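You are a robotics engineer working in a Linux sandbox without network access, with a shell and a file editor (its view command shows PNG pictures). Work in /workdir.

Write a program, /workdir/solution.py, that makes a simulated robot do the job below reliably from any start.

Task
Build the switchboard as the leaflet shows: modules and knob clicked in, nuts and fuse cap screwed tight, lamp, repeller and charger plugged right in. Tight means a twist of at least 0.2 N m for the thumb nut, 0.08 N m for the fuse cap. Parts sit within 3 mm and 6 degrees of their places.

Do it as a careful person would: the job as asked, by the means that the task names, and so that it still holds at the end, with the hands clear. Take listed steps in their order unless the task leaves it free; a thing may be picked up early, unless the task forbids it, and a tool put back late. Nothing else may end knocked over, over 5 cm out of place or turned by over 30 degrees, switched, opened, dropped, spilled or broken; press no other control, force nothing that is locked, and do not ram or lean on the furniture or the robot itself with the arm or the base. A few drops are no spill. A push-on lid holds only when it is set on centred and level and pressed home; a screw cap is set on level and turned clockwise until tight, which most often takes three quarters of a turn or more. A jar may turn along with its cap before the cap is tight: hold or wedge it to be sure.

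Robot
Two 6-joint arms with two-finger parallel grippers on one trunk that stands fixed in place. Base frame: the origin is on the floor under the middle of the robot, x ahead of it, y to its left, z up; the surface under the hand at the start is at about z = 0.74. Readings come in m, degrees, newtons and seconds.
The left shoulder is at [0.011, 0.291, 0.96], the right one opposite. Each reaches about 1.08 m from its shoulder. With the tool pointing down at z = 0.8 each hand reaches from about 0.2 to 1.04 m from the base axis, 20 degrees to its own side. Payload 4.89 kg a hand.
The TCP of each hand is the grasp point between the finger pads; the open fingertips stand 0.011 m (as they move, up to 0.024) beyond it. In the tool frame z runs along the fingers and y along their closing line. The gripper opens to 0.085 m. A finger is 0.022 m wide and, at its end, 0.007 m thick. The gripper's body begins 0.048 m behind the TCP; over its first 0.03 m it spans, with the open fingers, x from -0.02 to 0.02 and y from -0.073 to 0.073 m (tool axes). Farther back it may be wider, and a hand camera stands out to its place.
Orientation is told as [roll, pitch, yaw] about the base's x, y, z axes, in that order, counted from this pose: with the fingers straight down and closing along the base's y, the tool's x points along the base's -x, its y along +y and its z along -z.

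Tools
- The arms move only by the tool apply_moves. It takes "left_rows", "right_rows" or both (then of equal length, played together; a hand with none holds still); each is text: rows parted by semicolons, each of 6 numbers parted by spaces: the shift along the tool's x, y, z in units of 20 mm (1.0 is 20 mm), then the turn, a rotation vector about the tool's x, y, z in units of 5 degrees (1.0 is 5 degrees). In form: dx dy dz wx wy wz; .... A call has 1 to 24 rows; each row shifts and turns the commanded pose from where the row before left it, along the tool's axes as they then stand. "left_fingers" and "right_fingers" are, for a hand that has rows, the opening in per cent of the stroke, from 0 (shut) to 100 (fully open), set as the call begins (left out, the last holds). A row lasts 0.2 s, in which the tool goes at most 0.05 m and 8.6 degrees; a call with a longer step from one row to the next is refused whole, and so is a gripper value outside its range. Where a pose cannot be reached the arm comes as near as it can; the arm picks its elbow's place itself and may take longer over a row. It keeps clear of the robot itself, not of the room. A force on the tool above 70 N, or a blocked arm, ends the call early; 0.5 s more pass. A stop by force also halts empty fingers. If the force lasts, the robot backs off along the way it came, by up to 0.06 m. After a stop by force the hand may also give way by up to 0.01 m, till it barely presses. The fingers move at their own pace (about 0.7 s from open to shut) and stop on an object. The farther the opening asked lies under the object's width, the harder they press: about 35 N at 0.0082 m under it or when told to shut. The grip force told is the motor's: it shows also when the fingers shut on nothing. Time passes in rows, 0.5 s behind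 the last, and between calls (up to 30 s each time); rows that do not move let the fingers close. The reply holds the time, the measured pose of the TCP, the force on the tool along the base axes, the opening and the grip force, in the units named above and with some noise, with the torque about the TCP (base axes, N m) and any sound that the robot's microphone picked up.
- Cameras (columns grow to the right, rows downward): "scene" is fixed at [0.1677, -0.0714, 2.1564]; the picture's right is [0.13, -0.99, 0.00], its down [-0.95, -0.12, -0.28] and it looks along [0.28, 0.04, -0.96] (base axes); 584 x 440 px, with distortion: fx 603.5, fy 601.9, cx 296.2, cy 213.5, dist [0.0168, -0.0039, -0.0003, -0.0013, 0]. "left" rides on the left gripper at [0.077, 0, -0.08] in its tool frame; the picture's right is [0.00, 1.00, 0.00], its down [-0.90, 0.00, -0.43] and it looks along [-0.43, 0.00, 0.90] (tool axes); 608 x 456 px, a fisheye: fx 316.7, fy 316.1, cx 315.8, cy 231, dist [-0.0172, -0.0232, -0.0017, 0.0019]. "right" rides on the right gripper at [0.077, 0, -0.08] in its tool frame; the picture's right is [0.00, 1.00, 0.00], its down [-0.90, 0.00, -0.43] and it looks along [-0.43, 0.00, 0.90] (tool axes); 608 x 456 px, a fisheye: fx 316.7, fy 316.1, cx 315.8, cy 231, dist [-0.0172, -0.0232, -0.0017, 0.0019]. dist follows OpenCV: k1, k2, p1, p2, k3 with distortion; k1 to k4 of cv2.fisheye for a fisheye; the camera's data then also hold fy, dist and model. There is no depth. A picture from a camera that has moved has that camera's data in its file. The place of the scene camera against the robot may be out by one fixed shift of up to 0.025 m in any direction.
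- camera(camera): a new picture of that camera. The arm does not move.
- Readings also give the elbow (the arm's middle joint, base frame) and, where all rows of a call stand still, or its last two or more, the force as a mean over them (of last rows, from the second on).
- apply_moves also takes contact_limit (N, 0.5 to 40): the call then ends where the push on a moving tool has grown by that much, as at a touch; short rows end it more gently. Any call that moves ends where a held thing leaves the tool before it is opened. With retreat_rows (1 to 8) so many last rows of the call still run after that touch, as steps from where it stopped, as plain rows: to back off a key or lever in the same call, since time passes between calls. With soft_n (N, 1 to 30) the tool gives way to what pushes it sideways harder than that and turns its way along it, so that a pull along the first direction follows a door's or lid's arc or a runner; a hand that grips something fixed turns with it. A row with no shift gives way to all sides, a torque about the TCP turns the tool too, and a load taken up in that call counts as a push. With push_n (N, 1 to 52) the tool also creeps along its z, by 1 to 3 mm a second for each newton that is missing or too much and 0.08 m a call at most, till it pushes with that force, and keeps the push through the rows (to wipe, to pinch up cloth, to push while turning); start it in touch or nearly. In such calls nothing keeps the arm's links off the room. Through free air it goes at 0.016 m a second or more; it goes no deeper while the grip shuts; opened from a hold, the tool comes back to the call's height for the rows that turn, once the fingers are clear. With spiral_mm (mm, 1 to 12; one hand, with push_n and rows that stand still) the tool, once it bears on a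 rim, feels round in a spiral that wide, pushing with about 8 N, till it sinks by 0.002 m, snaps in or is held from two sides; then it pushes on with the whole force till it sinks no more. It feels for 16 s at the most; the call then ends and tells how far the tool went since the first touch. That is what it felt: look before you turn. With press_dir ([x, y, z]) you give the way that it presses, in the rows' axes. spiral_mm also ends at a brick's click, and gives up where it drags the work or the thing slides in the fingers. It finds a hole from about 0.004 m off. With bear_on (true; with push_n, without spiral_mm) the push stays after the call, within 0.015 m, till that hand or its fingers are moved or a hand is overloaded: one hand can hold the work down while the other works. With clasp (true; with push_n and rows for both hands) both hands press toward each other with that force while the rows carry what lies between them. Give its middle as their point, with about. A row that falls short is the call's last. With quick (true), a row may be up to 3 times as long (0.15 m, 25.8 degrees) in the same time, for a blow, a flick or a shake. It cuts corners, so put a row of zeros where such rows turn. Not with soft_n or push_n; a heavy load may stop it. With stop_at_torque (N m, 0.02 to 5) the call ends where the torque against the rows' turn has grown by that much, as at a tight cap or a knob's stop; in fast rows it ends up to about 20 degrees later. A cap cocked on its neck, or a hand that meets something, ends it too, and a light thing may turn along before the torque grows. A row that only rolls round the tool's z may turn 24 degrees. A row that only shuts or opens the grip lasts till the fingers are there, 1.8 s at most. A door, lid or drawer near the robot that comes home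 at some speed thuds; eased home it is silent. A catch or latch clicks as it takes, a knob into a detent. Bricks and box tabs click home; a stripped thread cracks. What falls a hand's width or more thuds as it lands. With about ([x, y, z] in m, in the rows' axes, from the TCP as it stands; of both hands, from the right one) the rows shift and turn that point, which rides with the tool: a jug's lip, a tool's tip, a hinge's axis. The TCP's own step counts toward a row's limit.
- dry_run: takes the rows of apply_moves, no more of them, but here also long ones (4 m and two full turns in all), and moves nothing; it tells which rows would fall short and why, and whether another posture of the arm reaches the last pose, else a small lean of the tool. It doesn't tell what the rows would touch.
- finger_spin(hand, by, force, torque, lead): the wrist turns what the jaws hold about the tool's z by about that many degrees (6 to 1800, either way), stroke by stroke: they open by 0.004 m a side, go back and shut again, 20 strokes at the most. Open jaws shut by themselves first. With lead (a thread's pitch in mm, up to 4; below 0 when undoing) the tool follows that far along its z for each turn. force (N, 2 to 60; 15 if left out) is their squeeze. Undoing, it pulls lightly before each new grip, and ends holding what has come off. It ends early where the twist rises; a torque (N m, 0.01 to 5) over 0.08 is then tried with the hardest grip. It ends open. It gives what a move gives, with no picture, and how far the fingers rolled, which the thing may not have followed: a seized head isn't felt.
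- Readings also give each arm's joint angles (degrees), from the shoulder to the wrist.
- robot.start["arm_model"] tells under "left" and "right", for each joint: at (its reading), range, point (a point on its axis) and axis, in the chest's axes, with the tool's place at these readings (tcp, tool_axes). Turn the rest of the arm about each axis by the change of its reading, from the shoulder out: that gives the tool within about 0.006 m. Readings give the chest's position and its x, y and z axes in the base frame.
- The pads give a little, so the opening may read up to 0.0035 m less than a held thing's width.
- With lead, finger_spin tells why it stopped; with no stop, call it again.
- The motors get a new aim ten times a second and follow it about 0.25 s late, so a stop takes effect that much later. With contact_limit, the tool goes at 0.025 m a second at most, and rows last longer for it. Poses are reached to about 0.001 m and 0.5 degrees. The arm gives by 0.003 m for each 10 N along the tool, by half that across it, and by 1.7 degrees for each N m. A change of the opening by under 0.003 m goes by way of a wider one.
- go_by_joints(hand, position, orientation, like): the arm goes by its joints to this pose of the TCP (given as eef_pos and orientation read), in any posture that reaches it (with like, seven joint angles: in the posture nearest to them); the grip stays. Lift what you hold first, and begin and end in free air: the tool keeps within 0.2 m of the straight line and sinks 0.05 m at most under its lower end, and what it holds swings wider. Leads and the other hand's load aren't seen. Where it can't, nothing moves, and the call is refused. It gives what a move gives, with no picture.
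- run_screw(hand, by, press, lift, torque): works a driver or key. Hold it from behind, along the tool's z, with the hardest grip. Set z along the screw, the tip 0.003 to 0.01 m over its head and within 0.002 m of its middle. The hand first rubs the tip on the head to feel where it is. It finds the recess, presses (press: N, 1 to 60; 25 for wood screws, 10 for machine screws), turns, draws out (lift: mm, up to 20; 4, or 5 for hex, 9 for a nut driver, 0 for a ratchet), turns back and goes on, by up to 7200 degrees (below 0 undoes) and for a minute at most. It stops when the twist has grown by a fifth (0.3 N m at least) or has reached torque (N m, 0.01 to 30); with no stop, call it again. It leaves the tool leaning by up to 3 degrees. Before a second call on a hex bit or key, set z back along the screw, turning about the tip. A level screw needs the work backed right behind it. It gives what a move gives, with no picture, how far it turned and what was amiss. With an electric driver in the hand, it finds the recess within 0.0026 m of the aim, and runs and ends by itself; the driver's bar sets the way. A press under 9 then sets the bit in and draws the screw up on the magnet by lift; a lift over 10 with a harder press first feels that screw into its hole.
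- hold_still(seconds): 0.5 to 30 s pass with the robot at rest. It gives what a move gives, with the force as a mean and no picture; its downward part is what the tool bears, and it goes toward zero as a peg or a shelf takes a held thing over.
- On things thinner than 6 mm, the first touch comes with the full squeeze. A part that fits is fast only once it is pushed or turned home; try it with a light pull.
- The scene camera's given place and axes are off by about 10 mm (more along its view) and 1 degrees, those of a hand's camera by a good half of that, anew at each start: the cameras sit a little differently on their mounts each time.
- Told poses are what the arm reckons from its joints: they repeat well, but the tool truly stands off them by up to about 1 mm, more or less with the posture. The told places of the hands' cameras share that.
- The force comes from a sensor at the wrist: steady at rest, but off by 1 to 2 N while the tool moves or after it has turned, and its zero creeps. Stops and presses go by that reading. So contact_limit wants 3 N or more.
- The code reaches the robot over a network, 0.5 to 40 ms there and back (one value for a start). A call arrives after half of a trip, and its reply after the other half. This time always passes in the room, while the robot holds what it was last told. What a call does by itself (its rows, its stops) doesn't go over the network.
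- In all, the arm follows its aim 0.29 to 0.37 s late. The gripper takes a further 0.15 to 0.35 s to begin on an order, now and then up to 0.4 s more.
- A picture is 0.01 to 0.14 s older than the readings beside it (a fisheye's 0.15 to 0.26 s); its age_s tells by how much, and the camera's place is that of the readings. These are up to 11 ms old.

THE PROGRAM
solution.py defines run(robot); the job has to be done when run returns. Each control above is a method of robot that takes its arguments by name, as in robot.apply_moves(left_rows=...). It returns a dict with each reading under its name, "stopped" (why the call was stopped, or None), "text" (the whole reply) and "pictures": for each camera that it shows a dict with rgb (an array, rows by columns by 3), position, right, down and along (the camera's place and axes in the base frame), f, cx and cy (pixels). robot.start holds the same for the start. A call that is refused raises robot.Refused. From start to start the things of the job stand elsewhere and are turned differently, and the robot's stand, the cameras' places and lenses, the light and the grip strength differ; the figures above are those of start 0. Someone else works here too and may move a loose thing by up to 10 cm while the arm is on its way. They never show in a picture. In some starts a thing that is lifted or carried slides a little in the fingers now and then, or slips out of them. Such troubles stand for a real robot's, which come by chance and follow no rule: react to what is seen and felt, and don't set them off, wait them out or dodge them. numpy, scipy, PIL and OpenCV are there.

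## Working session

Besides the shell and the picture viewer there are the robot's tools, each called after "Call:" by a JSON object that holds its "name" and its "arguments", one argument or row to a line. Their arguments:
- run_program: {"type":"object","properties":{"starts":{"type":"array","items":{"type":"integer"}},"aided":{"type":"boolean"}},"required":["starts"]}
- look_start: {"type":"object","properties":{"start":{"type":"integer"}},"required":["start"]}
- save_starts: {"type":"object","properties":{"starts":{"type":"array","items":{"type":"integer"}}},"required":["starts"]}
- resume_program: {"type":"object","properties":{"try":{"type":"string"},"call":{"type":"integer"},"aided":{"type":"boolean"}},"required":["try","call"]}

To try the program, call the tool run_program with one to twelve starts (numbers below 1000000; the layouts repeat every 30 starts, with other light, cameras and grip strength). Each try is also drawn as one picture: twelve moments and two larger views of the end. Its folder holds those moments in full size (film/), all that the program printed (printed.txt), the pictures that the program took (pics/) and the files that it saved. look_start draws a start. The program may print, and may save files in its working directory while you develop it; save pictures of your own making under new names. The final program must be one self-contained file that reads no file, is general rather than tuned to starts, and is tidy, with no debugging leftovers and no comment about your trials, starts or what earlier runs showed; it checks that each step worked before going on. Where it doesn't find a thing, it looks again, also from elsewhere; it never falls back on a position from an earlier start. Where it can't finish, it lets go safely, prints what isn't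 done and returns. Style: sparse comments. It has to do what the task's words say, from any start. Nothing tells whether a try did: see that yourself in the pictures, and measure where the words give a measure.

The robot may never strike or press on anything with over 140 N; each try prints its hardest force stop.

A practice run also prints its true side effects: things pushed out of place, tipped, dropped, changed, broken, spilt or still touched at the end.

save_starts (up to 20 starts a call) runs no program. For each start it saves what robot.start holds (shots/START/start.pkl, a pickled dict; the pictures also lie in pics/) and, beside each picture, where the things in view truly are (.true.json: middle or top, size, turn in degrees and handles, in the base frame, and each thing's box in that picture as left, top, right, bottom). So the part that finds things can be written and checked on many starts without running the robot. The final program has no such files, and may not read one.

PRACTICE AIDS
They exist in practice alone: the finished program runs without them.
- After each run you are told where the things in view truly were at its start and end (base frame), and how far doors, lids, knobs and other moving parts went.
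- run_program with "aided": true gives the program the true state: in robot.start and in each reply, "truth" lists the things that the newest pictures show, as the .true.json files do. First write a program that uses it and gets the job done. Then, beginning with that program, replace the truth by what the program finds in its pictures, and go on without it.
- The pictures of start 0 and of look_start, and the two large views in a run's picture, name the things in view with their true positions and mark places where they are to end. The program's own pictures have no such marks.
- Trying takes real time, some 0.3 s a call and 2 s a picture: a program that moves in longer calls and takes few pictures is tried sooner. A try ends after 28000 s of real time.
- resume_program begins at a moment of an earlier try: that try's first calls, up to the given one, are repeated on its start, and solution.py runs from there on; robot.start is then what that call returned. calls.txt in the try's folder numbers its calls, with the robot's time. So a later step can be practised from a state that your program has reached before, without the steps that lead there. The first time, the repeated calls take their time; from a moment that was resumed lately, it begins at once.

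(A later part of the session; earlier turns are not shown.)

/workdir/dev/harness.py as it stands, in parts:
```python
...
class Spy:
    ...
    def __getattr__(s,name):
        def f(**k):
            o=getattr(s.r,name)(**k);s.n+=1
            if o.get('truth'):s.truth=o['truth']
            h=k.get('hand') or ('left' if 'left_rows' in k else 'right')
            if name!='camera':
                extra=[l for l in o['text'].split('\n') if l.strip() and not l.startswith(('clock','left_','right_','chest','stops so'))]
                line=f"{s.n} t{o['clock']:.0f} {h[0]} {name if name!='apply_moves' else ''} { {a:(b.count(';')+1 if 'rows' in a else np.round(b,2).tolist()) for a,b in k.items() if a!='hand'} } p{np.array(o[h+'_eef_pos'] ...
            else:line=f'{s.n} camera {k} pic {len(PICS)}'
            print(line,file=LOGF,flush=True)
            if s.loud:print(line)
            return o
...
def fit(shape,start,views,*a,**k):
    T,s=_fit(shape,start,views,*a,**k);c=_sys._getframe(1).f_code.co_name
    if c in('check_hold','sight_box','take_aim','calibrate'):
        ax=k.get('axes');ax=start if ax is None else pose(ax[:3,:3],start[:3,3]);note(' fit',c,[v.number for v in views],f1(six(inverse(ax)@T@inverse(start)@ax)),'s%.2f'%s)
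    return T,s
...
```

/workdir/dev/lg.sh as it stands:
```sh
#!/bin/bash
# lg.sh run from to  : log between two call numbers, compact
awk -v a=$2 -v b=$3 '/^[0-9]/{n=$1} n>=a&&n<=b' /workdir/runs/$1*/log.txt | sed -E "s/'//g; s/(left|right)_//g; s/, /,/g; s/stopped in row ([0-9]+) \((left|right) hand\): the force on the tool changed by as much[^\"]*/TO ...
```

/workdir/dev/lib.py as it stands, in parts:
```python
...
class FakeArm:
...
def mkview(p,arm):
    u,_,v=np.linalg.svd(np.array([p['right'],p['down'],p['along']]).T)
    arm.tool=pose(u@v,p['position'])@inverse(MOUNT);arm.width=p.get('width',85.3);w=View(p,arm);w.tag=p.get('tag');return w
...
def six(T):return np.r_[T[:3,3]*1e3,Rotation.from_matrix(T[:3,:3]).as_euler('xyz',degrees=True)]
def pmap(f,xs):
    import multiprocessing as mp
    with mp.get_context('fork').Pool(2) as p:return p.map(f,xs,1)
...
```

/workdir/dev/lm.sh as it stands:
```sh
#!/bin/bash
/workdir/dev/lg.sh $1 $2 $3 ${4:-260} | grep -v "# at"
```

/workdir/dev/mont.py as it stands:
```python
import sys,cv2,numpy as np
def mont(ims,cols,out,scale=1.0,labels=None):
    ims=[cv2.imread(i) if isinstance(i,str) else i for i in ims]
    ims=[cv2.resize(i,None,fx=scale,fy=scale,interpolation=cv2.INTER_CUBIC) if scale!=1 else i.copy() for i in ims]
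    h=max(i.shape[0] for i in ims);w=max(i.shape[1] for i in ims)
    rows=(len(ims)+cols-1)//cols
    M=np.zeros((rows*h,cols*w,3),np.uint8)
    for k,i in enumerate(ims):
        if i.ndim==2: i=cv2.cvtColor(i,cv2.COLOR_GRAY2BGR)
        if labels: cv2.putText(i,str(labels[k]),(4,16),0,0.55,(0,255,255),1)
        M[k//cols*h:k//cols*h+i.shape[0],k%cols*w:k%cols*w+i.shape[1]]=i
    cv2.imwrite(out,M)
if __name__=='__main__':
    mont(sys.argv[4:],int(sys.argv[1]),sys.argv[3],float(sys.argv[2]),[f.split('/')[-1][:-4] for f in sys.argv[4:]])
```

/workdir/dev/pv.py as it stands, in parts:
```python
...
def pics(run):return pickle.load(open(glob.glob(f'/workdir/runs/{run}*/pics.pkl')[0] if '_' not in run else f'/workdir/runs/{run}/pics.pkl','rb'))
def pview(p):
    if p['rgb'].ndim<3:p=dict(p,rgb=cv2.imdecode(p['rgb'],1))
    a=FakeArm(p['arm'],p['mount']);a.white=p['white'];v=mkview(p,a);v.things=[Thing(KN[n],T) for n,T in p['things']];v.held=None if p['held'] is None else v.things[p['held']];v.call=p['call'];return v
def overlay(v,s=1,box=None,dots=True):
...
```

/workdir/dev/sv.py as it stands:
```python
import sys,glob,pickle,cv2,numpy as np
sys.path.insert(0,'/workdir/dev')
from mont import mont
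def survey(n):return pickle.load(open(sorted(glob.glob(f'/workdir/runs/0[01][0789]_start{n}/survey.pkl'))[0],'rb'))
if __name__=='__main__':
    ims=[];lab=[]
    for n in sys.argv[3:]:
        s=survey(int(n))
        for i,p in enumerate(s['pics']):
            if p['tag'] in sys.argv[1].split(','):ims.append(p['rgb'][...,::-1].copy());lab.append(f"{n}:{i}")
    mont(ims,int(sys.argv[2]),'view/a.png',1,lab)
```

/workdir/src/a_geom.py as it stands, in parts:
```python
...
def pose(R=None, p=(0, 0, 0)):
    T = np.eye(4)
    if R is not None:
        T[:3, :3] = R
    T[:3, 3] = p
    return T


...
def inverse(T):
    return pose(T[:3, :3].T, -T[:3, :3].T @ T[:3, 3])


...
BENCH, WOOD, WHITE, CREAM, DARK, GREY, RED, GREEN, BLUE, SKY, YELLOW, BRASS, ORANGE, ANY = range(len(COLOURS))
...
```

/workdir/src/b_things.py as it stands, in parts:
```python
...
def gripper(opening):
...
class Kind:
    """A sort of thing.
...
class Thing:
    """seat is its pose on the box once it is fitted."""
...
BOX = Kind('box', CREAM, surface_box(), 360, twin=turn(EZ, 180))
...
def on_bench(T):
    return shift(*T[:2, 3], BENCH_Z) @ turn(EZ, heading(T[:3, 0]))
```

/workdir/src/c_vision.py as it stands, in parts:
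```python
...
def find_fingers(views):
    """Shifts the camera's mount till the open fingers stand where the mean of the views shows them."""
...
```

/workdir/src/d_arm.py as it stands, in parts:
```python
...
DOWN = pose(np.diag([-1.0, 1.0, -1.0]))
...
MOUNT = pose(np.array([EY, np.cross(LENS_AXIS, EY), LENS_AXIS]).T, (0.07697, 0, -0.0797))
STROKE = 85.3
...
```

View /workdir/runs/028_start48/film.png

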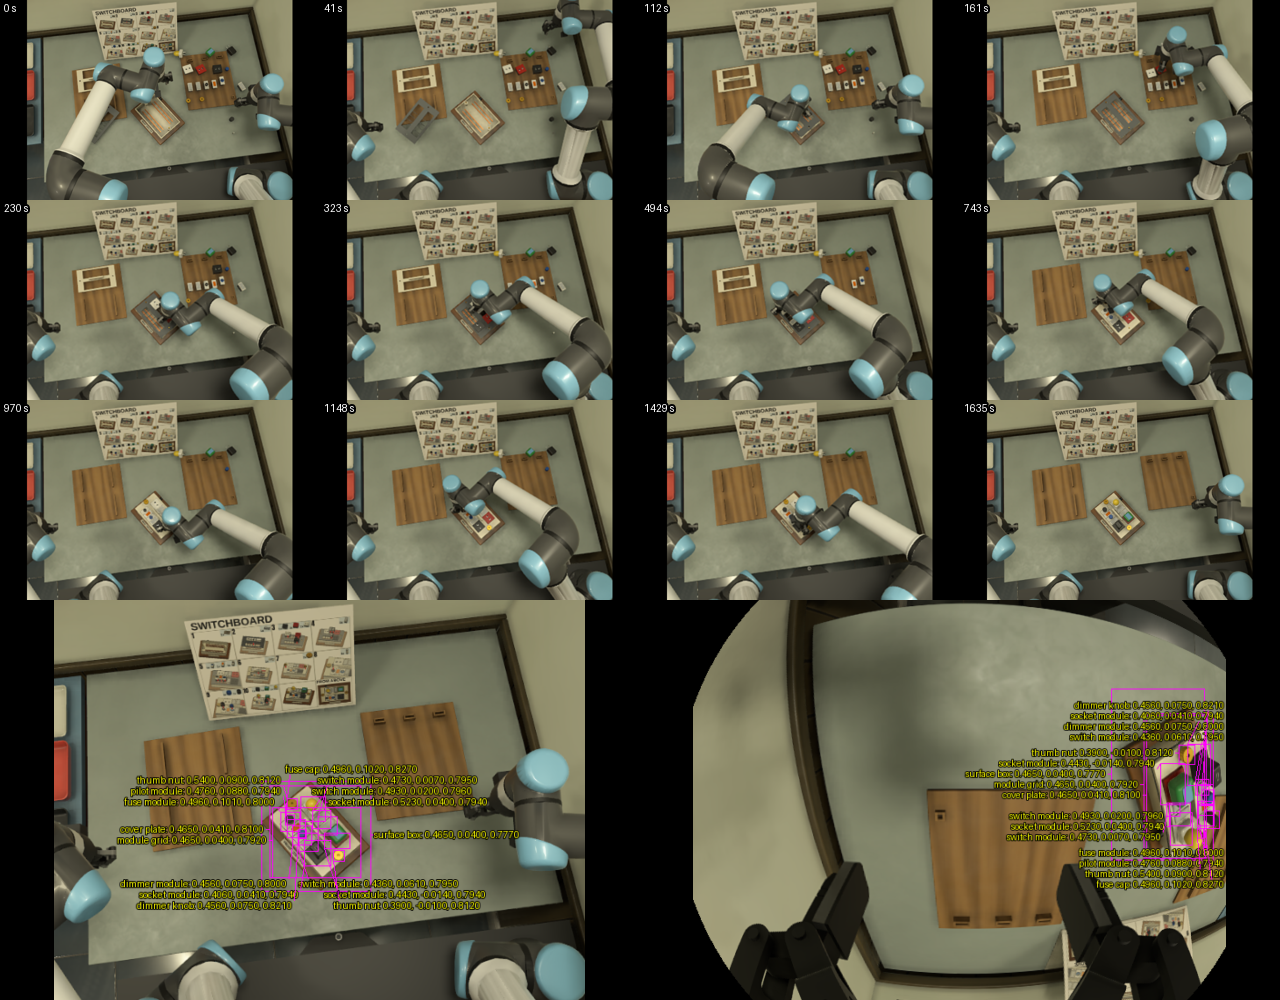

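```bash
cd /workdir && sed -i "s/not l.startswith(('clock','left_','right_','chest','stops so'))/not l.startswith(('clock','left_','right_','chest','stops so')) and 'joints allow' not in l/" dev/harness.py && sed -i -E 's/ ?\["(left|right) joints allow[^"]*"\]//; s/"(left|right) joints allow[^"]*", ?//' runs/028*/log.txt && grep "^44 \|^67 " runs/028_start31/log.txt | cut -c100-600; cat dev/pv.py; python dev/pv.py 028_start31 3 18 19z 20z 21 25z 26z
```

```text
.0, 3.6] M[-0.04, 0.05, 0.0] w0.0 g31.6 ['stopped in row 1 (left hand): the held thing left the tool; the commanded pose is now the measured one']
1.9, 15.6] M[0.16, -0.3, -0.03] w26.1 g38.4
"""pv.py run cols scale pic[:thing[:size]] ...  shows the program's pictures, with the outlines it believed"""
from lib import *
def pics(run):return pickle.load(open(glob.glob(f'/workdir/runs/{run}*/pics.pkl')[0] if '_' not in run else f'/workdir/runs/{run}/pics.pkl','rb'))
def pview(p):
    if p['rgb'].ndim<3:p=dict(p,rgb=cv2.imdecode(p['rgb'],1))
    a=FakeArm(p['arm'],p['mount']);a.white=p['white'];v=mkview(p,a);v.things=[Thing(KN[n],T) for n,T in p['things']];v.held=None if p['held'] is None else v.things[p['held']];v.call=p['call'];return v
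def overlay(v,s=1,box=None,dots=True):
    x0,y0,x1,y1=box or (0,0,608,456);A=np.array([[s,0,-s*x0],[0,s,-s*y0]],float)
    im=gam(cv2.warpAffine(v.rgb[...,::-1].copy(),A,(int(s*(x1-x0)),int(s*(y1-y0))),flags=cv2.INTER_CUBIC))
    for t in v.things if dots else []:
        idx,_,_=t.shape.outline(apply(inverse(t.pose),v.eye));P=apply(t.pose,t.shape.edges[idx,:3])
        if not len(P):continue
        ok=first_depth([o for o in v.things if o is not t],v.eye,unit(P-v.eye))>norm(P-v.eye)-1.5e-3
        for p in v.project(P[ok]):cv2.circle(im,tuple(int(q) for q in np.round(16*(A@[*p,1]))),8,(255,0,255) if t is v.held else (0,255,255),-1,cv2.LINE_AA,4)
    return im
if __name__=='__main__':
    P=pics(sys.argv[1]);ims=[];lab=[]
    for a in sys.argv[3:]:
        i=int(a.strip('zn'));v=pview(P[i]);ims.append(overlay(v,*((2.5,(195,170,438,352)) if 'z' in a else (1,None)),dots='n' not in a));lab.append(f'{i}@{v.call}')
    ims=[cv2.resize(i,(608,456)) for i in ims]
    mont(ims,int(sys.argv[2]),'view/a.png',1,lab)
```

View /workdir/view/a.png

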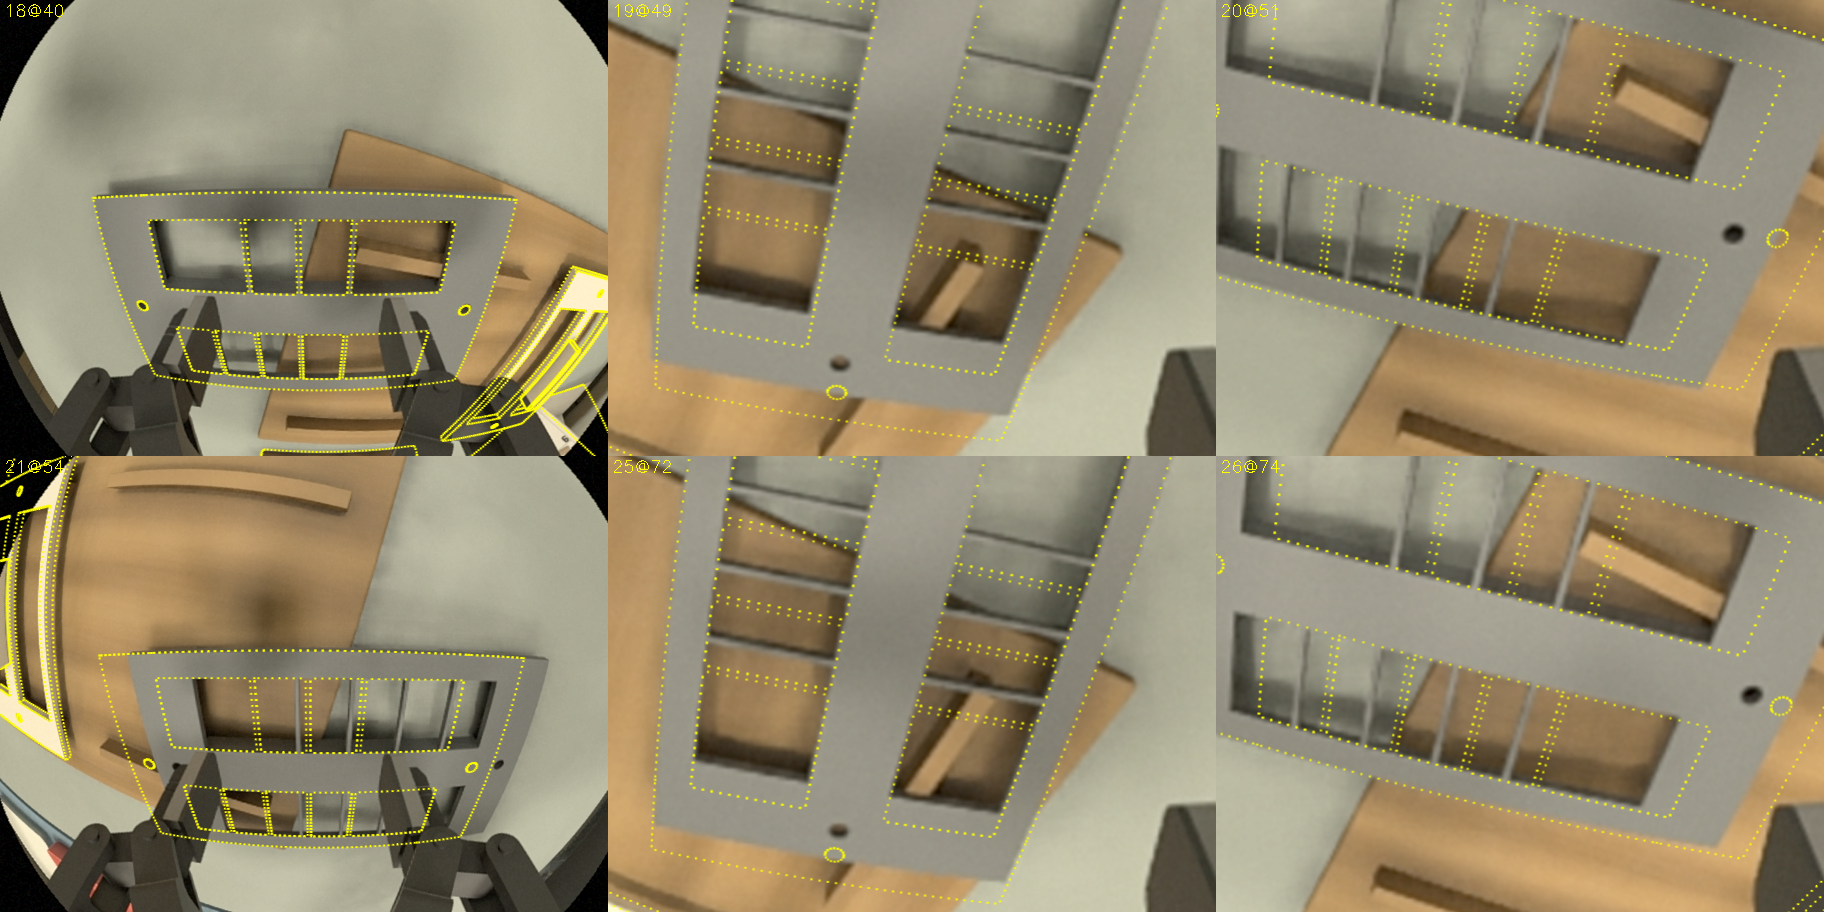

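```bash
cd /workdir && dev/lm.sh 028_start45 170 187 200; python dev/pv.py 028_start45 3 46z 47z 48 48z 48zn
```

```text
170 pic 45
# fit sight_box [45] -1.2 -0.1 -0.3 0.0 -0.0 0.0 s0.68
# refine sits switch [45] -0.4 -0.3 -0.4 -0.9 1.3 -0.4 s0.82 l0.63
# STEP 6 switch
CHK s6 170
171 t327 r {fingers: 100.0,rows: 19} p[ 603.2 -469.7 850.8] o[0.2,-26.7,-38.8] F[-1.2,-0.5,0.6] M[0.12,-0.14,0.08] w84.8 g0.1
172 pic 46
173 t332 r {fingers: 100.0,rows: 20} p[ 689.1 -459.9 852.1] o[-0.2,-26.4,-128.3] F[-2.6,-0.1,0.6] M[0.16,-0.42,0.13] w84.8 g0.1
174 pic 47
# refine study switch [46,47] 1.1 -5.2 -4.0 -1.2 -0.4 -0.0 s0.71 l0.73
# study switch 653.0 -507.5 735.4 -0.0 0.0 80.9
# plan None
# plan (cost 1.05 lean 30 w46 slack 6/3,5.9 0.0 37.4 180.0 -30.0 180.0,429.9 -305.9 740.0 0.0 0.0 0.0)
# EVENT detour switch
175 t338 r {fingers: 68.0,rows: 24} p[ 660.5 -496.8 847.2] o[-14.4,25.6,46.3] F[3.0,-0.5,1.2] M[0.12,0.41,-0.23] w58.0 g0.1
176 t340 r {fingers: 68.0,rows: 8} p[ 656. -503.4 809.5] o[-0.1,30.1,80.5] F[3.2,-1.2,1.0] M[0.13,0.43,-0.25] w58.0 g0.1
177 pic 48
# refine grip switch [48] -4.6 0.4 2.9 -0.0 1.8 0.5 s0.67 l0.57
# EVENT TROUBLE the switch has moved
178 t342 r {fingers: 75.03,rows: 3} p[ 656. -503.4 809.5] o[-0.1,30.1,80.5] F[3.3,-1.2,0.8] M[0.14,0.45,-0.26] w64.0 g0.0
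179 t343 r {soft_n: 30,rows: 1} p[ 655.9 -503.4 809.6] o[-0.1,30.1,80.5] F[0.1,0.1,0.1] M[0.0,0.01,0.0] w64.0 g0.1
180 t345 r {rows: 7} p[ 655.7 -503.1 864.3] o[-0.1,30.1,80.5] F[0.0,0.3,-0.5] M[-0.07,0.01,-0.03] w64.0 g0.1
# STEP 6 switch
181 t350 r {fingers: 100.0,rows: 22} p[ 605.9 -466.1 846.9] o[-0.3,-26.3,-38.1] F[-4.3,0.3,-0.4] M[0.06,-0.65,0.16] w84.8 g0.1
182 pic 49
183 t355 r {fingers: 100.0,rows: 20} p[ 691.6 -456.5 845.6] o[-0.1,-26.4,-128.5] F[-6.3,0.6,0.0] M[0.08,-0.93,0.35] w84.8 g0.2
184 pic 50
# refine study switch [49,50] -0.4 0.1 0.1 -0.4 0.7 0.0 s0.72 l0.71
# study switch 652.7 -507.6 735.5 -0.0 0.0 81.0
# plan None
# plan (cost 1.05 lean 30 w46 slack 6/3,5.9 0.0 37.4 180.0 -30.0 180.0,429.9 -305.9 740.0 0.0 0.0 0.0)
# EVENT detour switch
185 t361 r {fingers: 68.0,rows: 24} p[ 660.5 -495.7 846.2] o[-14.2,25.4,46.6] F[-0.4,0.6,-0.3] M[-0.03,-0.05,0.02] w58.0 g0.1
186 t363 r {fingers: 68.0,rows: 8} p[ 655.5 -503. 810.1] o[-0.2,29.9,80.9] F[0.2,0.2,0.2] M[0.01,0.01,-0.03] w58.0 g0.0
187 pic 51
# refine grip switch [51] -3.5 -0.3 2.5 -0.5 0.6 0.0 s0.73 l0.66
# EVENT TROUBLE the switch has moved
```

View /workdir/view/a.png

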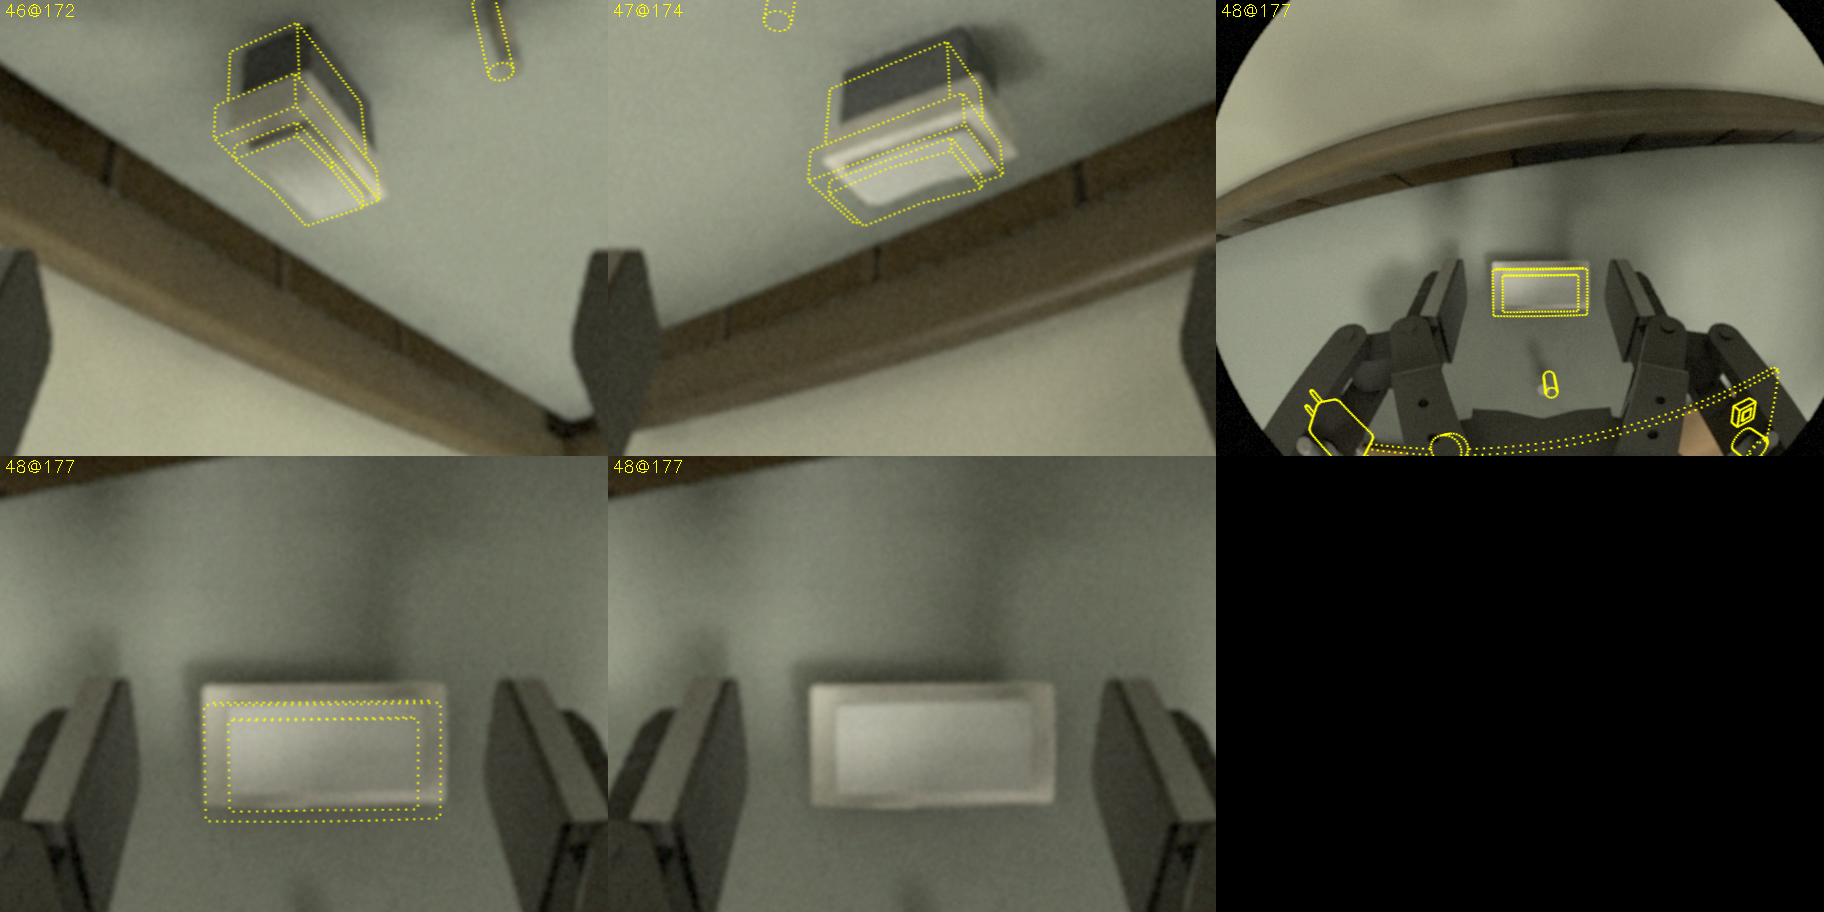

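```bash
cd /workdir && for r in runs/028*; do echo -n "$r: "; grep "fit calibrate" $r/log.txt | awk '{print $(NF-4), $NF}' | tr '\n' ' '; echo -n " | "; grep "#  study" $r/log.txt | grep -E "socket|switch|module|pilot|dimmer" | awk '{printf "%s ", $(NF-3)}' | cut -c1-70; done; grep -h "refine sits" runs/028_start{37,48,49}/log.txt | grep -E "red|charger|lamp"
```

```text
runs/028_start31: 0.6 s0.75 0.6 s0.75 -1.7 s0.81 -1.5 s0.81  | 746.5 775.7 746.3 738.9 739.0 738.7 739.0 739.0 738.9 739.0 
runs/028_start32: 0.4 s0.81 0.5 s0.81 -0.1 s0.73 -0.0 s0.73  | 748.3 748.0 747.5 747.2 747.7 747.8 740.0 747.1 747.4 747.5 
runs/028_start37: 0.2 s0.74 0.2 s0.74 -0.7 s0.76 -0.1 s0.76  | 748.3 747.8 776.8 776.8 776.9 776.9 747.2 747.7 747.3 738.9 747.1 747.
runs/028_start38: 0.4 s0.80 0.5 s0.80 -0.3 s0.79 -0.2 s0.79  | 747.8 747.5 747.1 747.3 747.0 738.5 746.7 747.0 747.0 
runs/028_start39: -0.1 s0.80 0.6 s0.80 0.5 s0.82 0.6 s0.82  | 748.9 748.6 748.2 748.0 748.2 747.5 747.3 747.8 747.5 
runs/028_start40: -0.0 s0.76 0.4 s0.77 0.3 s0.81 0.4 s0.81  | 748.9 748.4 748.1 747.9 748.3 747.8 747.6 748.1 747.8 
runs/028_start44: 0.2 s0.79 0.2 s0.79 -0.1 s0.80 -0.1 s0.80  | 748.1 748.0 747.9 747.3 747.3 747.3 738.6 739.1 746.9 747.2 746.9 
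runs/028_start45: 0.5 s0.81 0.6 s0.80 -1.7 s0.74 -1.6 s0.61  | 746.3 745.2 744.8 745.3 742.1 735.4 735.5 735.5 735.4 735.5 735.6 735.
runs/028_start48: 0.5 s0.81 0.4 s0.81 -0.0 s0.80 -0.0 s0.80  | 748.2 748.1 747.8 747.4 747.4 739.3 739.2 747.1 746.7 747.3 747.0 
runs/028_start49: -0.1 s0.80 -0.1 s0.80 -0.0 s0.80 0.1 s0.80  | 748.2 748.0 747.7 747.6 747.0 739.6 739.3 747.1 747.2 747.4 747.2 
runs/028_start51: 0.8 s0.81 0.9 s0.81 -1.3 s0.80 -0.5 s0.80  | 747.9 747.6 747.4 738.8 747.3 747.6 747.1 747.4 747.1 
runs/028_start52: 0.2 s0.78 0.3 s0.78 0.4 s0.79 0.4 s0.79  | 748.6 748.3 747.7 747.8 747.3 738.8 739.3 747.3 747.9 747.2 
#  refine sits red socket [30] 0.1 -0.6 2.2 -2.0 -0.2 0.4 s0.84 l0.79
#  refine sits red socket [34] 0.2 -0.6 2.4 -1.7 -0.7 0.4 s0.85 l0.80
#  refine sits red socket [38] 0.2 -0.6 2.4 -2.0 -0.6 0.4 s0.86 l0.80
#  refine sits red socket [42] 0.2 -0.6 2.4 -2.0 -0.7 0.5 s0.84 l0.82
#  refine sits red socket [46] 0.2 -0.6 2.1 -1.9 -0.6 0.3 s0.85 l0.79
#  refine sits charger [119] 0.0 0.3 -1.4 1.3 -0.4 1.1 s0.63 l0.88
#  refine sits lamp [129] 0.2 -0.6 0.2 -1.8 -0.8 1.3 s0.58 l0.82
#  refine sits charger [130, 131] 0.0 -0.3 0.0 -1.1 -0.1 -0.3 s0.63 l0.82
#  refine sits lamp [130, 131] -0.0 -0.1 -0.7 -0.3 0.1 -0.2 s0.71 l0.88
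#  refine sits red socket [37] 0.1 -0.1 0.6 -0.6 -0.4 -0.2 s0.90 l0.79
#  refine sits charger [113] 0.3 0.2 2.3 0.4 -1.3 0.2 s0.70 l0.83
#  refine sits charger [117] 0.0 0.2 -0.3 0.5 0.0 0.4 s0.55 l0.87
#  refine sits lamp [130] 0.2 1.7 -0.8 5.3 -0.5 0.7 s0.55 l0.85
#  refine sits lamp [134] 0.4 -0.2 1.4 -0.8 -0.2 -1.1 s0.53 l0.88
#  refine sits charger [135, 136] -0.1 0.1 -1.2 0.2 0.6 -0.3 s0.69 l0.83
#  refine sits lamp [135, 136] -0.0 -0.1 -0.5 -0.2 0.1 0.1 s0.69 l0.88
#  refine sits red socket [30] 0.2 -0.5 1.1 -1.6 -0.6 0.1 s0.92 l0.81
#  refine sits charger [113] 0.1 0.4 2.8 1.7 -0.5 -0.6 s0.73 l0.82
#  refine sits charger [117] 0.2 0.1 -0.6 0.5 -0.7 0.3 s0.56 l0.87
#  refine sits lamp [127] -0.0 0.2 0.3 0.5 0.6 -1.0 s0.58 l0.88
#  refine sits charger [128, 129] -0.1 -0.1 -1.1 -0.4 0.6 -0.7 s0.69 l0.83
#  refine sits lamp [128, 129] 0.0 -0.4 -0.2 -1.1 -0.0 0.4 s0.71 l0.88
```

```bash
cd /workdir && cat > dev/t12.py <<'EOF'
from pv import *
import lib
def go(run):
    P=pics(run);out=[];ims=[]
    for name,ids,scan in(('left',[6,5,4,0,1,2,3],4),('right',[15,14,13,7,8,9,10,11,12],6)):
        a=FakeArm(name);a.white=P[ids[0]]['white'];V=[mkview(dict(P[i],rgb=cv2.imdecode(P[i]['rgb'],1)),a) for i in ids]
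        case=Thing(BOX,dict(P[ids[0]]['things'])['box'])
        find_fingers(V[3:]);s=f'{run} {name} {six(a.mount@inverse(MOUNT))[:3]}'
        for reaches in ((12,8,5,3),(3,3),(3,3)):
            case.pose,su=fit(case.shape,on_bench(case.pose),V,(3,3,.3,.1,.1,2),reaches,mount=True)
            find_fingers(V);s+=f' | z{case.pose[2,3]*1e3:.1f} s{su:.2f} {six(a.mount@inverse(MOUNT))}'
        out.append(s)
        m=copy.copy(V[0]);m.rgb=np.mean([v.rgb for v in V],0).astype(np.uint8);m.things=[Thing(Kind('h',DARK,gripper(STROKE).solids),m.tool)];m.held=None
        ims.append(np.hstack([overlay(m,3,b) for b in((150,240,230,360),(400,240,480,360))]))
    return out,ims[1]
R=pmap(go,['028_start%d'%n for n in (45,31,51,37,39,48)])
for o,_ in R:print('\n'.join(o))
mont([i for _,i in R],3,'view/a.png',1,list('abcdef'))
EOF
cd /workdir && PYTHONPATH=dev python dev/t12.py
```

```text
Traceback (most recent call last):
  File "/workdir/dev/t12.py", line 1, in <module>
    from pv import *
  File "/workdir/dev/pv.py", line 2, in <module>
    from lib import *
  File "/workdir/dev/lib.py", line 4, in <module>
    for _f in sorted(glob.glob('/workdir/src/*.py')):exec(compile(open(_f).read(),_f,'exec'))
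                                                     ~~~~^^^^^^^^^^^^^^^^^^^^^^^^^^^^^^^^^^^^
  File "/workdir/src/a_geom.py", line 9, in <module>
    import cv2
ModuleNotFoundError: No module named 'cv2'
```

View /workdir/view/a.png

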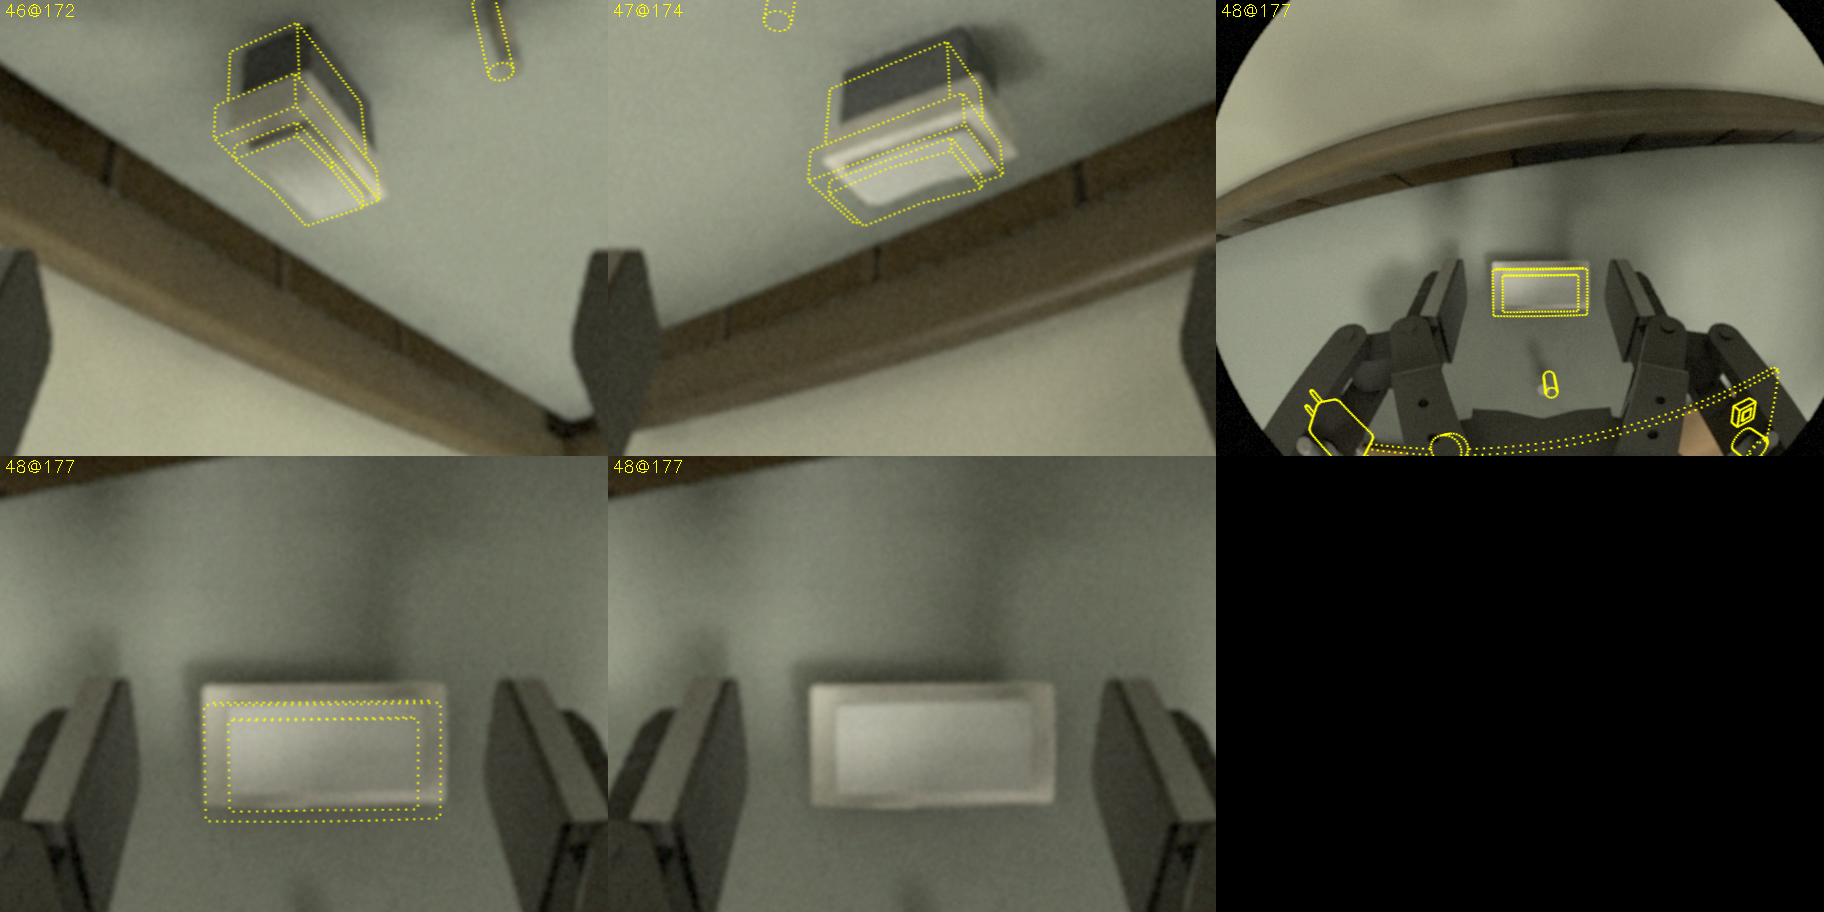

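```bash
cd /workdir && python dev/t12.py 2>&1 | sed -E 's/ +/ /g'
```

```text
028_start45 left [1.65 5.86 5.36] | z740.5 s0.80 [ 1.48 5.97 5.22 -0.31 -0.49 0.21] | z740.6 s0.80 [ 1.49 5.97 5.23 -0.31 -0.5 0.22] | z740.6 s0.81 [ 1.49 5.97 5.23 -0.31 -0.5 0.22]
028_start45 right [-4.85 -1.73 -7.3 ] | z738.2 s0.74 [-4.84 -1.72 -7.22 -0.28 -0.29 0.12] | z738.3 s0.61 [-4.86 -1.75 -7.28 -0.26 -0.31 0.01] | z738.4 s0.61 [-4.86 -1.75 -7.27 -0.27 -0.32 0.01]
028_start31 left [1.7 6.6 7.45] | z739.8 s0.68 [ 1.83 6.53 7.41 -0.11 0.26 -0.32] | z740.6 s0.75 [ 1.88 6.49 7.41 -0.07 0.36 -0.4 ] | z740.6 s0.75 [ 1.89 6.49 7.42 -0.07 0.36 -0.41]
028_start31 right [-5.76 4.46 0.86] | z738.3 s0.81 [-5.79 4.53 0.62 -0.41 -0.15 0.05] | z738.5 s0.81 [-5.79 4.53 0.63 -0.41 -0.15 0.05] | z738.5 s0.81 [-5.79 4.54 0.63 -0.41 -0.15 0.05]
028_start51 left [-0.5 2.22 8.8 ] | z740.8 s0.81 [-0.35 2.03 8.66 0.01 0.31 -0.57] | z740.9 s0.81 [-0.34 2.03 8.67 0. 0.31 -0.58] | z740.9 s0.81 [-0.34 2.03 8.67 0. 0.31 -0.58]
028_start51 right [ 3.42 -5.1 -1.41] | z739.2 s0.76 [ 3.29 -5.49 -2.42 0.43 -0.25 -0.58] | z739.5 s0.80 [ 3.26 -5.52 -2.51 0.66 -0.17 -0.66] | z739.5 s0.80 [ 3.26 -5.52 -2.5 0.66 -0.17 -0.66]
028_start37 left [-0.22 0.78 -3.47] | z740.2 s0.74 [-0.25 0.84 -3.59 -0.31 -0.12 0.2 ] | z740.2 s0.74 [-0.25 0.84 -3.58 -0.31 -0.12 0.21] | z740.2 s0.74 [-0.25 0.84 -3.59 -0.31 -0.12 0.21]
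028_start37 right [-4.68 0.11 4.92] | z739.3 s0.76 [-4.67 -0.19 4.15 0.37 0.01 -0.43] | z739.9 s0.76 [-4.67 -0.2 4.17 0.37 0.02 -0.43] | z739.9 s0.76 [-4.67 -0.2 4.16 0.37 0.02 -0.44]
028_start39 left [-1.05 6.06 -0.84] | z739.9 s0.80 [-0.91 5.62 -1.75 0.49 -0.16 -0.94] | z740.6 s0.80 [-0.9 5.62 -1.74 0.47 -0.16 -0.94] | z740.6 s0.80 [-0.89 5.62 -1.74 0.47 -0.16 -0.94]
028_start39 right [ 7.77 0.83 -12.08] | z740.5 s0.82 [ 7.76 0.91 -12.14 -0.4 0.06 0.3 ] | z740.6 s0.82 [ 7.76 0.91 -12.14 -0.39 0.06 0.29] | z740.6 s0.82 [ 7.76 0.91 -12.14 -0.39 0.06 0.29]
028_start48 left [ 7.48 3.57 -3.47] | z740.5 s0.81 [ 7.56 3.55 -3.47 -0.23 0.41 -0.11] | z740.4 s0.81 [ 7.56 3.55 -3.47 -0.23 0.41 -0.12] | z740.4 s0.81 [ 7.56 3.55 -3.47 -0.23 0.41 -0.12]
028_start48 right [1.45 3.48 3.26] | z740.0 s0.80 [ 1.55 3.43 3.24 -0.3 0.12 -0.35] | z740.0 s0.80 [ 1.55 3.43 3.24 -0.3 0.12 -0.35] | z740.0 s0.80 [ 1.55 3.43 3.24 -0.3 0.12 -0.35]
```

View /workdir/view/a.png

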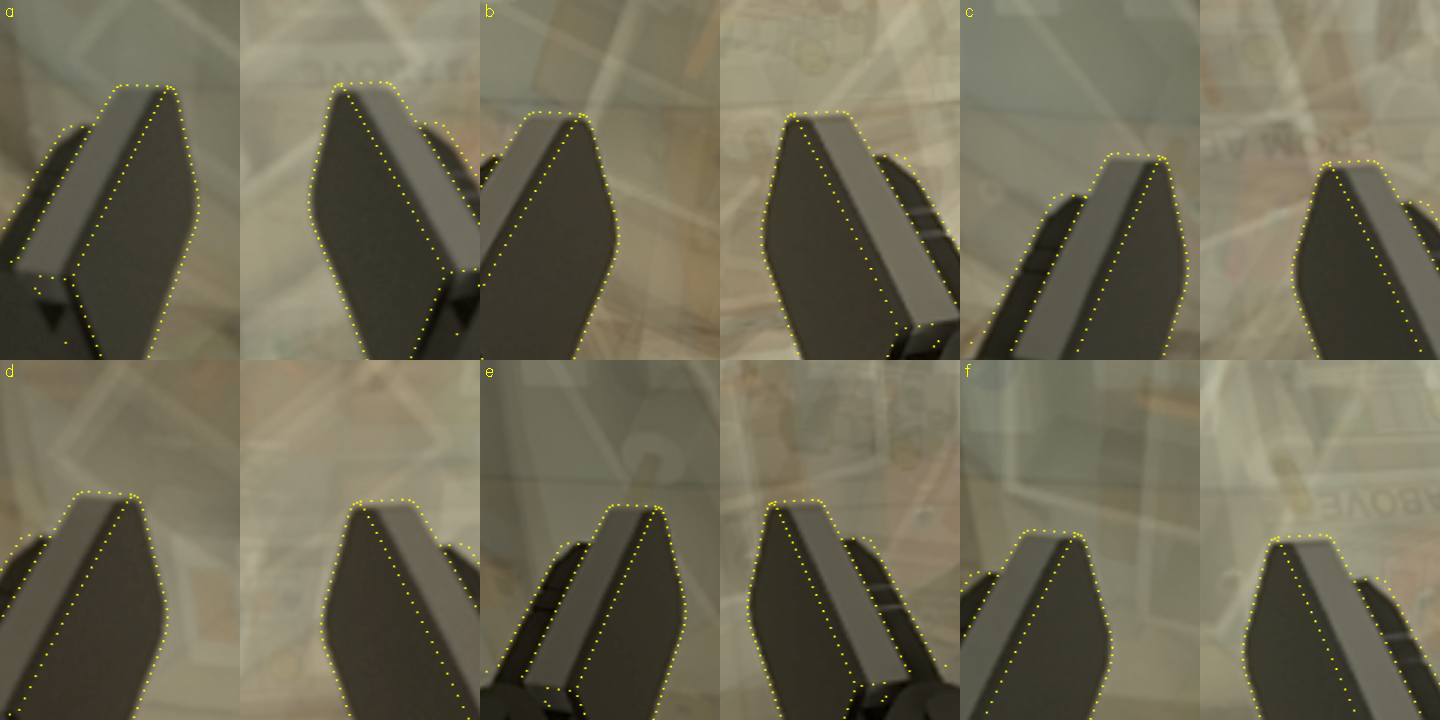

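```bash
cd /workdir && cat > dev/t13.py <<'EOF'
from pv import *
for run in('028_start45','028_start31','028_start48'):
    P=pics(run);print(run)
    B=dict(P[16]['things'])['box']
    for i in (4,5,6,10,11,12,13,14,15):
        p=dict(P[i]);p['mount']=P[16 if i<7 else len(P)-1]['mount'];v=pview(p)
        T,s=fit(BOX.shape,B,[v],(6,6,6,1,1,2),(14,10,6,4,3,3));print(i,six(T)-six(B),'s%.2f'%s,six(v.tool@DOWN))
EOF
python dev/t13.py; grep "insert" runs/028_start45/log.txt;  grep -B3 "insert" runs/028_start45/log.txt | grep -o "p\[[^]]*\].*snap" | cut -c1-60; grep -B3 "insert" runs/028_start48/log.txt | grep -o "p\[[^]]*\].*snap" | cut -c1-60 | head -5
```

```text
028_start45
4 [ 1.24  1.81  0.67 -0.03 -0.03  0.33] s0.85 [ 629.24   83.62  904.1     0.     -4.58 -123.  ]
5 [ 0.92  1.65  0.37 -0.21 -0.01  0.33] s0.86 [585.53  74.4  903.63   0.38  -4.39 -33.93]
6 [ 0.68  1.28  0.5  -0.   -0.    0.29] s0.84 [593.41  30.89 903.78  -0.3   -4.08  56.95]
10 [-0.09  1.78 -2.86  0.03  0.01  0.27] s0.52 [ 811.88 -199.84  946.05    0.09    3.42    0.42]
11 [ 0.02  0.99 -1.65  0.07 -0.07  0.02] s0.52 [ 609.14 -199.33  936.99   -0.16   11.37   -0.29]
12 [-0.62  3.89 -3.    0.23 -0.02  0.74] s0.55 [ 419.63 -199.51  937.92    0.15   11.63    0.26]
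13 [ 0.13  3.19 -2.42 -0.16 -0.11 -0.01] s0.73 [594.63  84.09 901.03  -0.12  -4.4  -49.18]
14 [-0.25 -1.12 -2.28 -0.02 -0.04  0.  ] s0.80 [589.74  34.14 901.9   -0.14  -4.44  40.63]
15 [ 4.54 -1.23 -2.47  0.1   0.03  0.  ] s0.79 [638.55  28.79 902.54  -0.04  -4.4  130.66]
028_start31
4 [ 0.27 -1.02  0.64 -0.03  0.13 -0.01] s0.82 [ 609.02  -34.32  904.49    0.02   -4.23 -132.01]
5 [-0.   -1.51  0.66 -0.08  0.17 -0.1 ] s0.76 [564.91 -37.62 904.64  -0.16  -4.54 -42.46]
6 [ 0.55 -1.95  0.42 -0.02  0.11 -0.08] s0.82 [567.75 -82.86 904.48   0.08  -4.43  47.75]
10 [ -2.9    7.14 -13.64  -1.22  -2.58  -0.87] s0.60 [ 812.18 -200.73  945.49   -0.18    3.63   -0.07]
11 [-0.25  0.01 -2.09  0.04  0.11  0.03] s0.65 [ 609.23 -199.48  936.28    0.01   11.38   -0.09]
12 [-0.23 -0.18 -1.23 -0.03  0.05  0.14] s0.63 [ 419.84 -200.47  935.99    0.01   11.37   -0.08]
13 [-0.34  0.65 -1.39 -0.07  0.14  0.01] s0.81 [569.89 -30.27 903.35  -0.19  -4.47 -55.57]
14 [ 0.1  -0.09 -1.76 -0.07  0.18 -0.01] s0.81 [562.28 -76.9  903.01   0.03  -4.38  34.46]
15 [ 0.52  0.27 -2.05  0.03  0.18 -0.03] s0.84 [605.99 -84.28 902.42  -0.02  -4.46 124.3 ]
028_start48
4 [-0.7   0.62  0.66 -0.11 -0.03 -0.04] s0.83 [ 488.14   63.06  903.42    0.1    -4.45 -133.1 ]
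5 [-0.59  0.14  0.28  0.02  0.05  0.09] s0.84 [443.16  61.63 903.06   0.06  -4.35 -43.35]
6 [-0.38  0.11  0.48 -0.12 -0.09 -0.06] s0.82 [443.87  17.23 902.86  -0.22  -4.34  47.2 ]
10 [ 0.73 -0.32 -0.01 -0.   -0.05 -0.51] s0.91 [ 813.49 -200.02  945.86    0.04    3.41   -0.23]
11 [-0.22  0.41  0.47 -0.09  0.09 -0.04] s0.59 [ 609.05 -199.8   936.69    0.26   11.37   -0.25]
12 [-0.22  0.26  0.06 -0.28  0.01 -0.02] s0.59 [ 419.56 -201.4   936.47   -0.23   11.48    0.12]
13 [-0.52  0.15 -0.38 -0.03 -0.09  0.01] s0.82 [439.39  62.12 902.82  -0.07  -4.31 -41.11]
14 [-0.34 -0.05 -0.16 -0.19 -0.07 -0.05] s0.83 [443.98  17.33 902.97  -0.2   -4.49  48.78]
15 [ 0.06  0.29  0.36 -0.06 -0.    0.01] s0.86 [488.18  20.   903.21  -0.13  -4.66 138.64]
#  insert True  0.1 0.4 0.4 -0.2 -0.1 0.1
#  insert True clicked 0.3 -0.3 0.9 -0.2 0.0 -0.1
#  insert True clicked -0.4 -0.4 -0.3 0.0 0.0 0.2
#  insert True clicked 0.3 0.1 0.0 0.1 0.2 0.1
#  insert True clicked 1.8 -0.5 0.5 0.4 -0.0 0.6
#  insert True  -0.5 0.3 0.8 0.3 -0.5 0.4
p[568.8  94.  823.5] o[0.0, 0.3, 85.5] F[0.8, -0.3, 0.7] M[0
p[665.3  87.  822.3] o[-0.1, -0.2, 86.0] F[-0.4, 0.9, 0.3] M
p[660.9  20.4 821.4] o[0.2, 0.1, -4.8] F[-0.2, -0.6, 0.4] M[
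p[606.5  90.  823.2] o[0.5, -0.1, -3.9] F[0.6, -0.4, -0.1] M
p[523.9  40.5 823.3] o[0.3, 0.1, 34.0] F[-0.7, 0.3, 0.9] M[-
p[444.8 -13.4 823. ] o[-0.2, -0.1, 34.2] F[0.4, 0.3, 0.2] M[
p[407.3  40.7 822.5] o[0.1, -0.3, 124.2] F[0.0, 0.2, 0.6] M[
p[492.7  20.9 823. ] o[-0.9, -0.4, 34.1] F[0.7, 1.1, 0.0] M[
p[436.4  60.4 823.1] o[-0.6, -0.9, 34.8] F[-0.3, 0.2, 0.0] M
```

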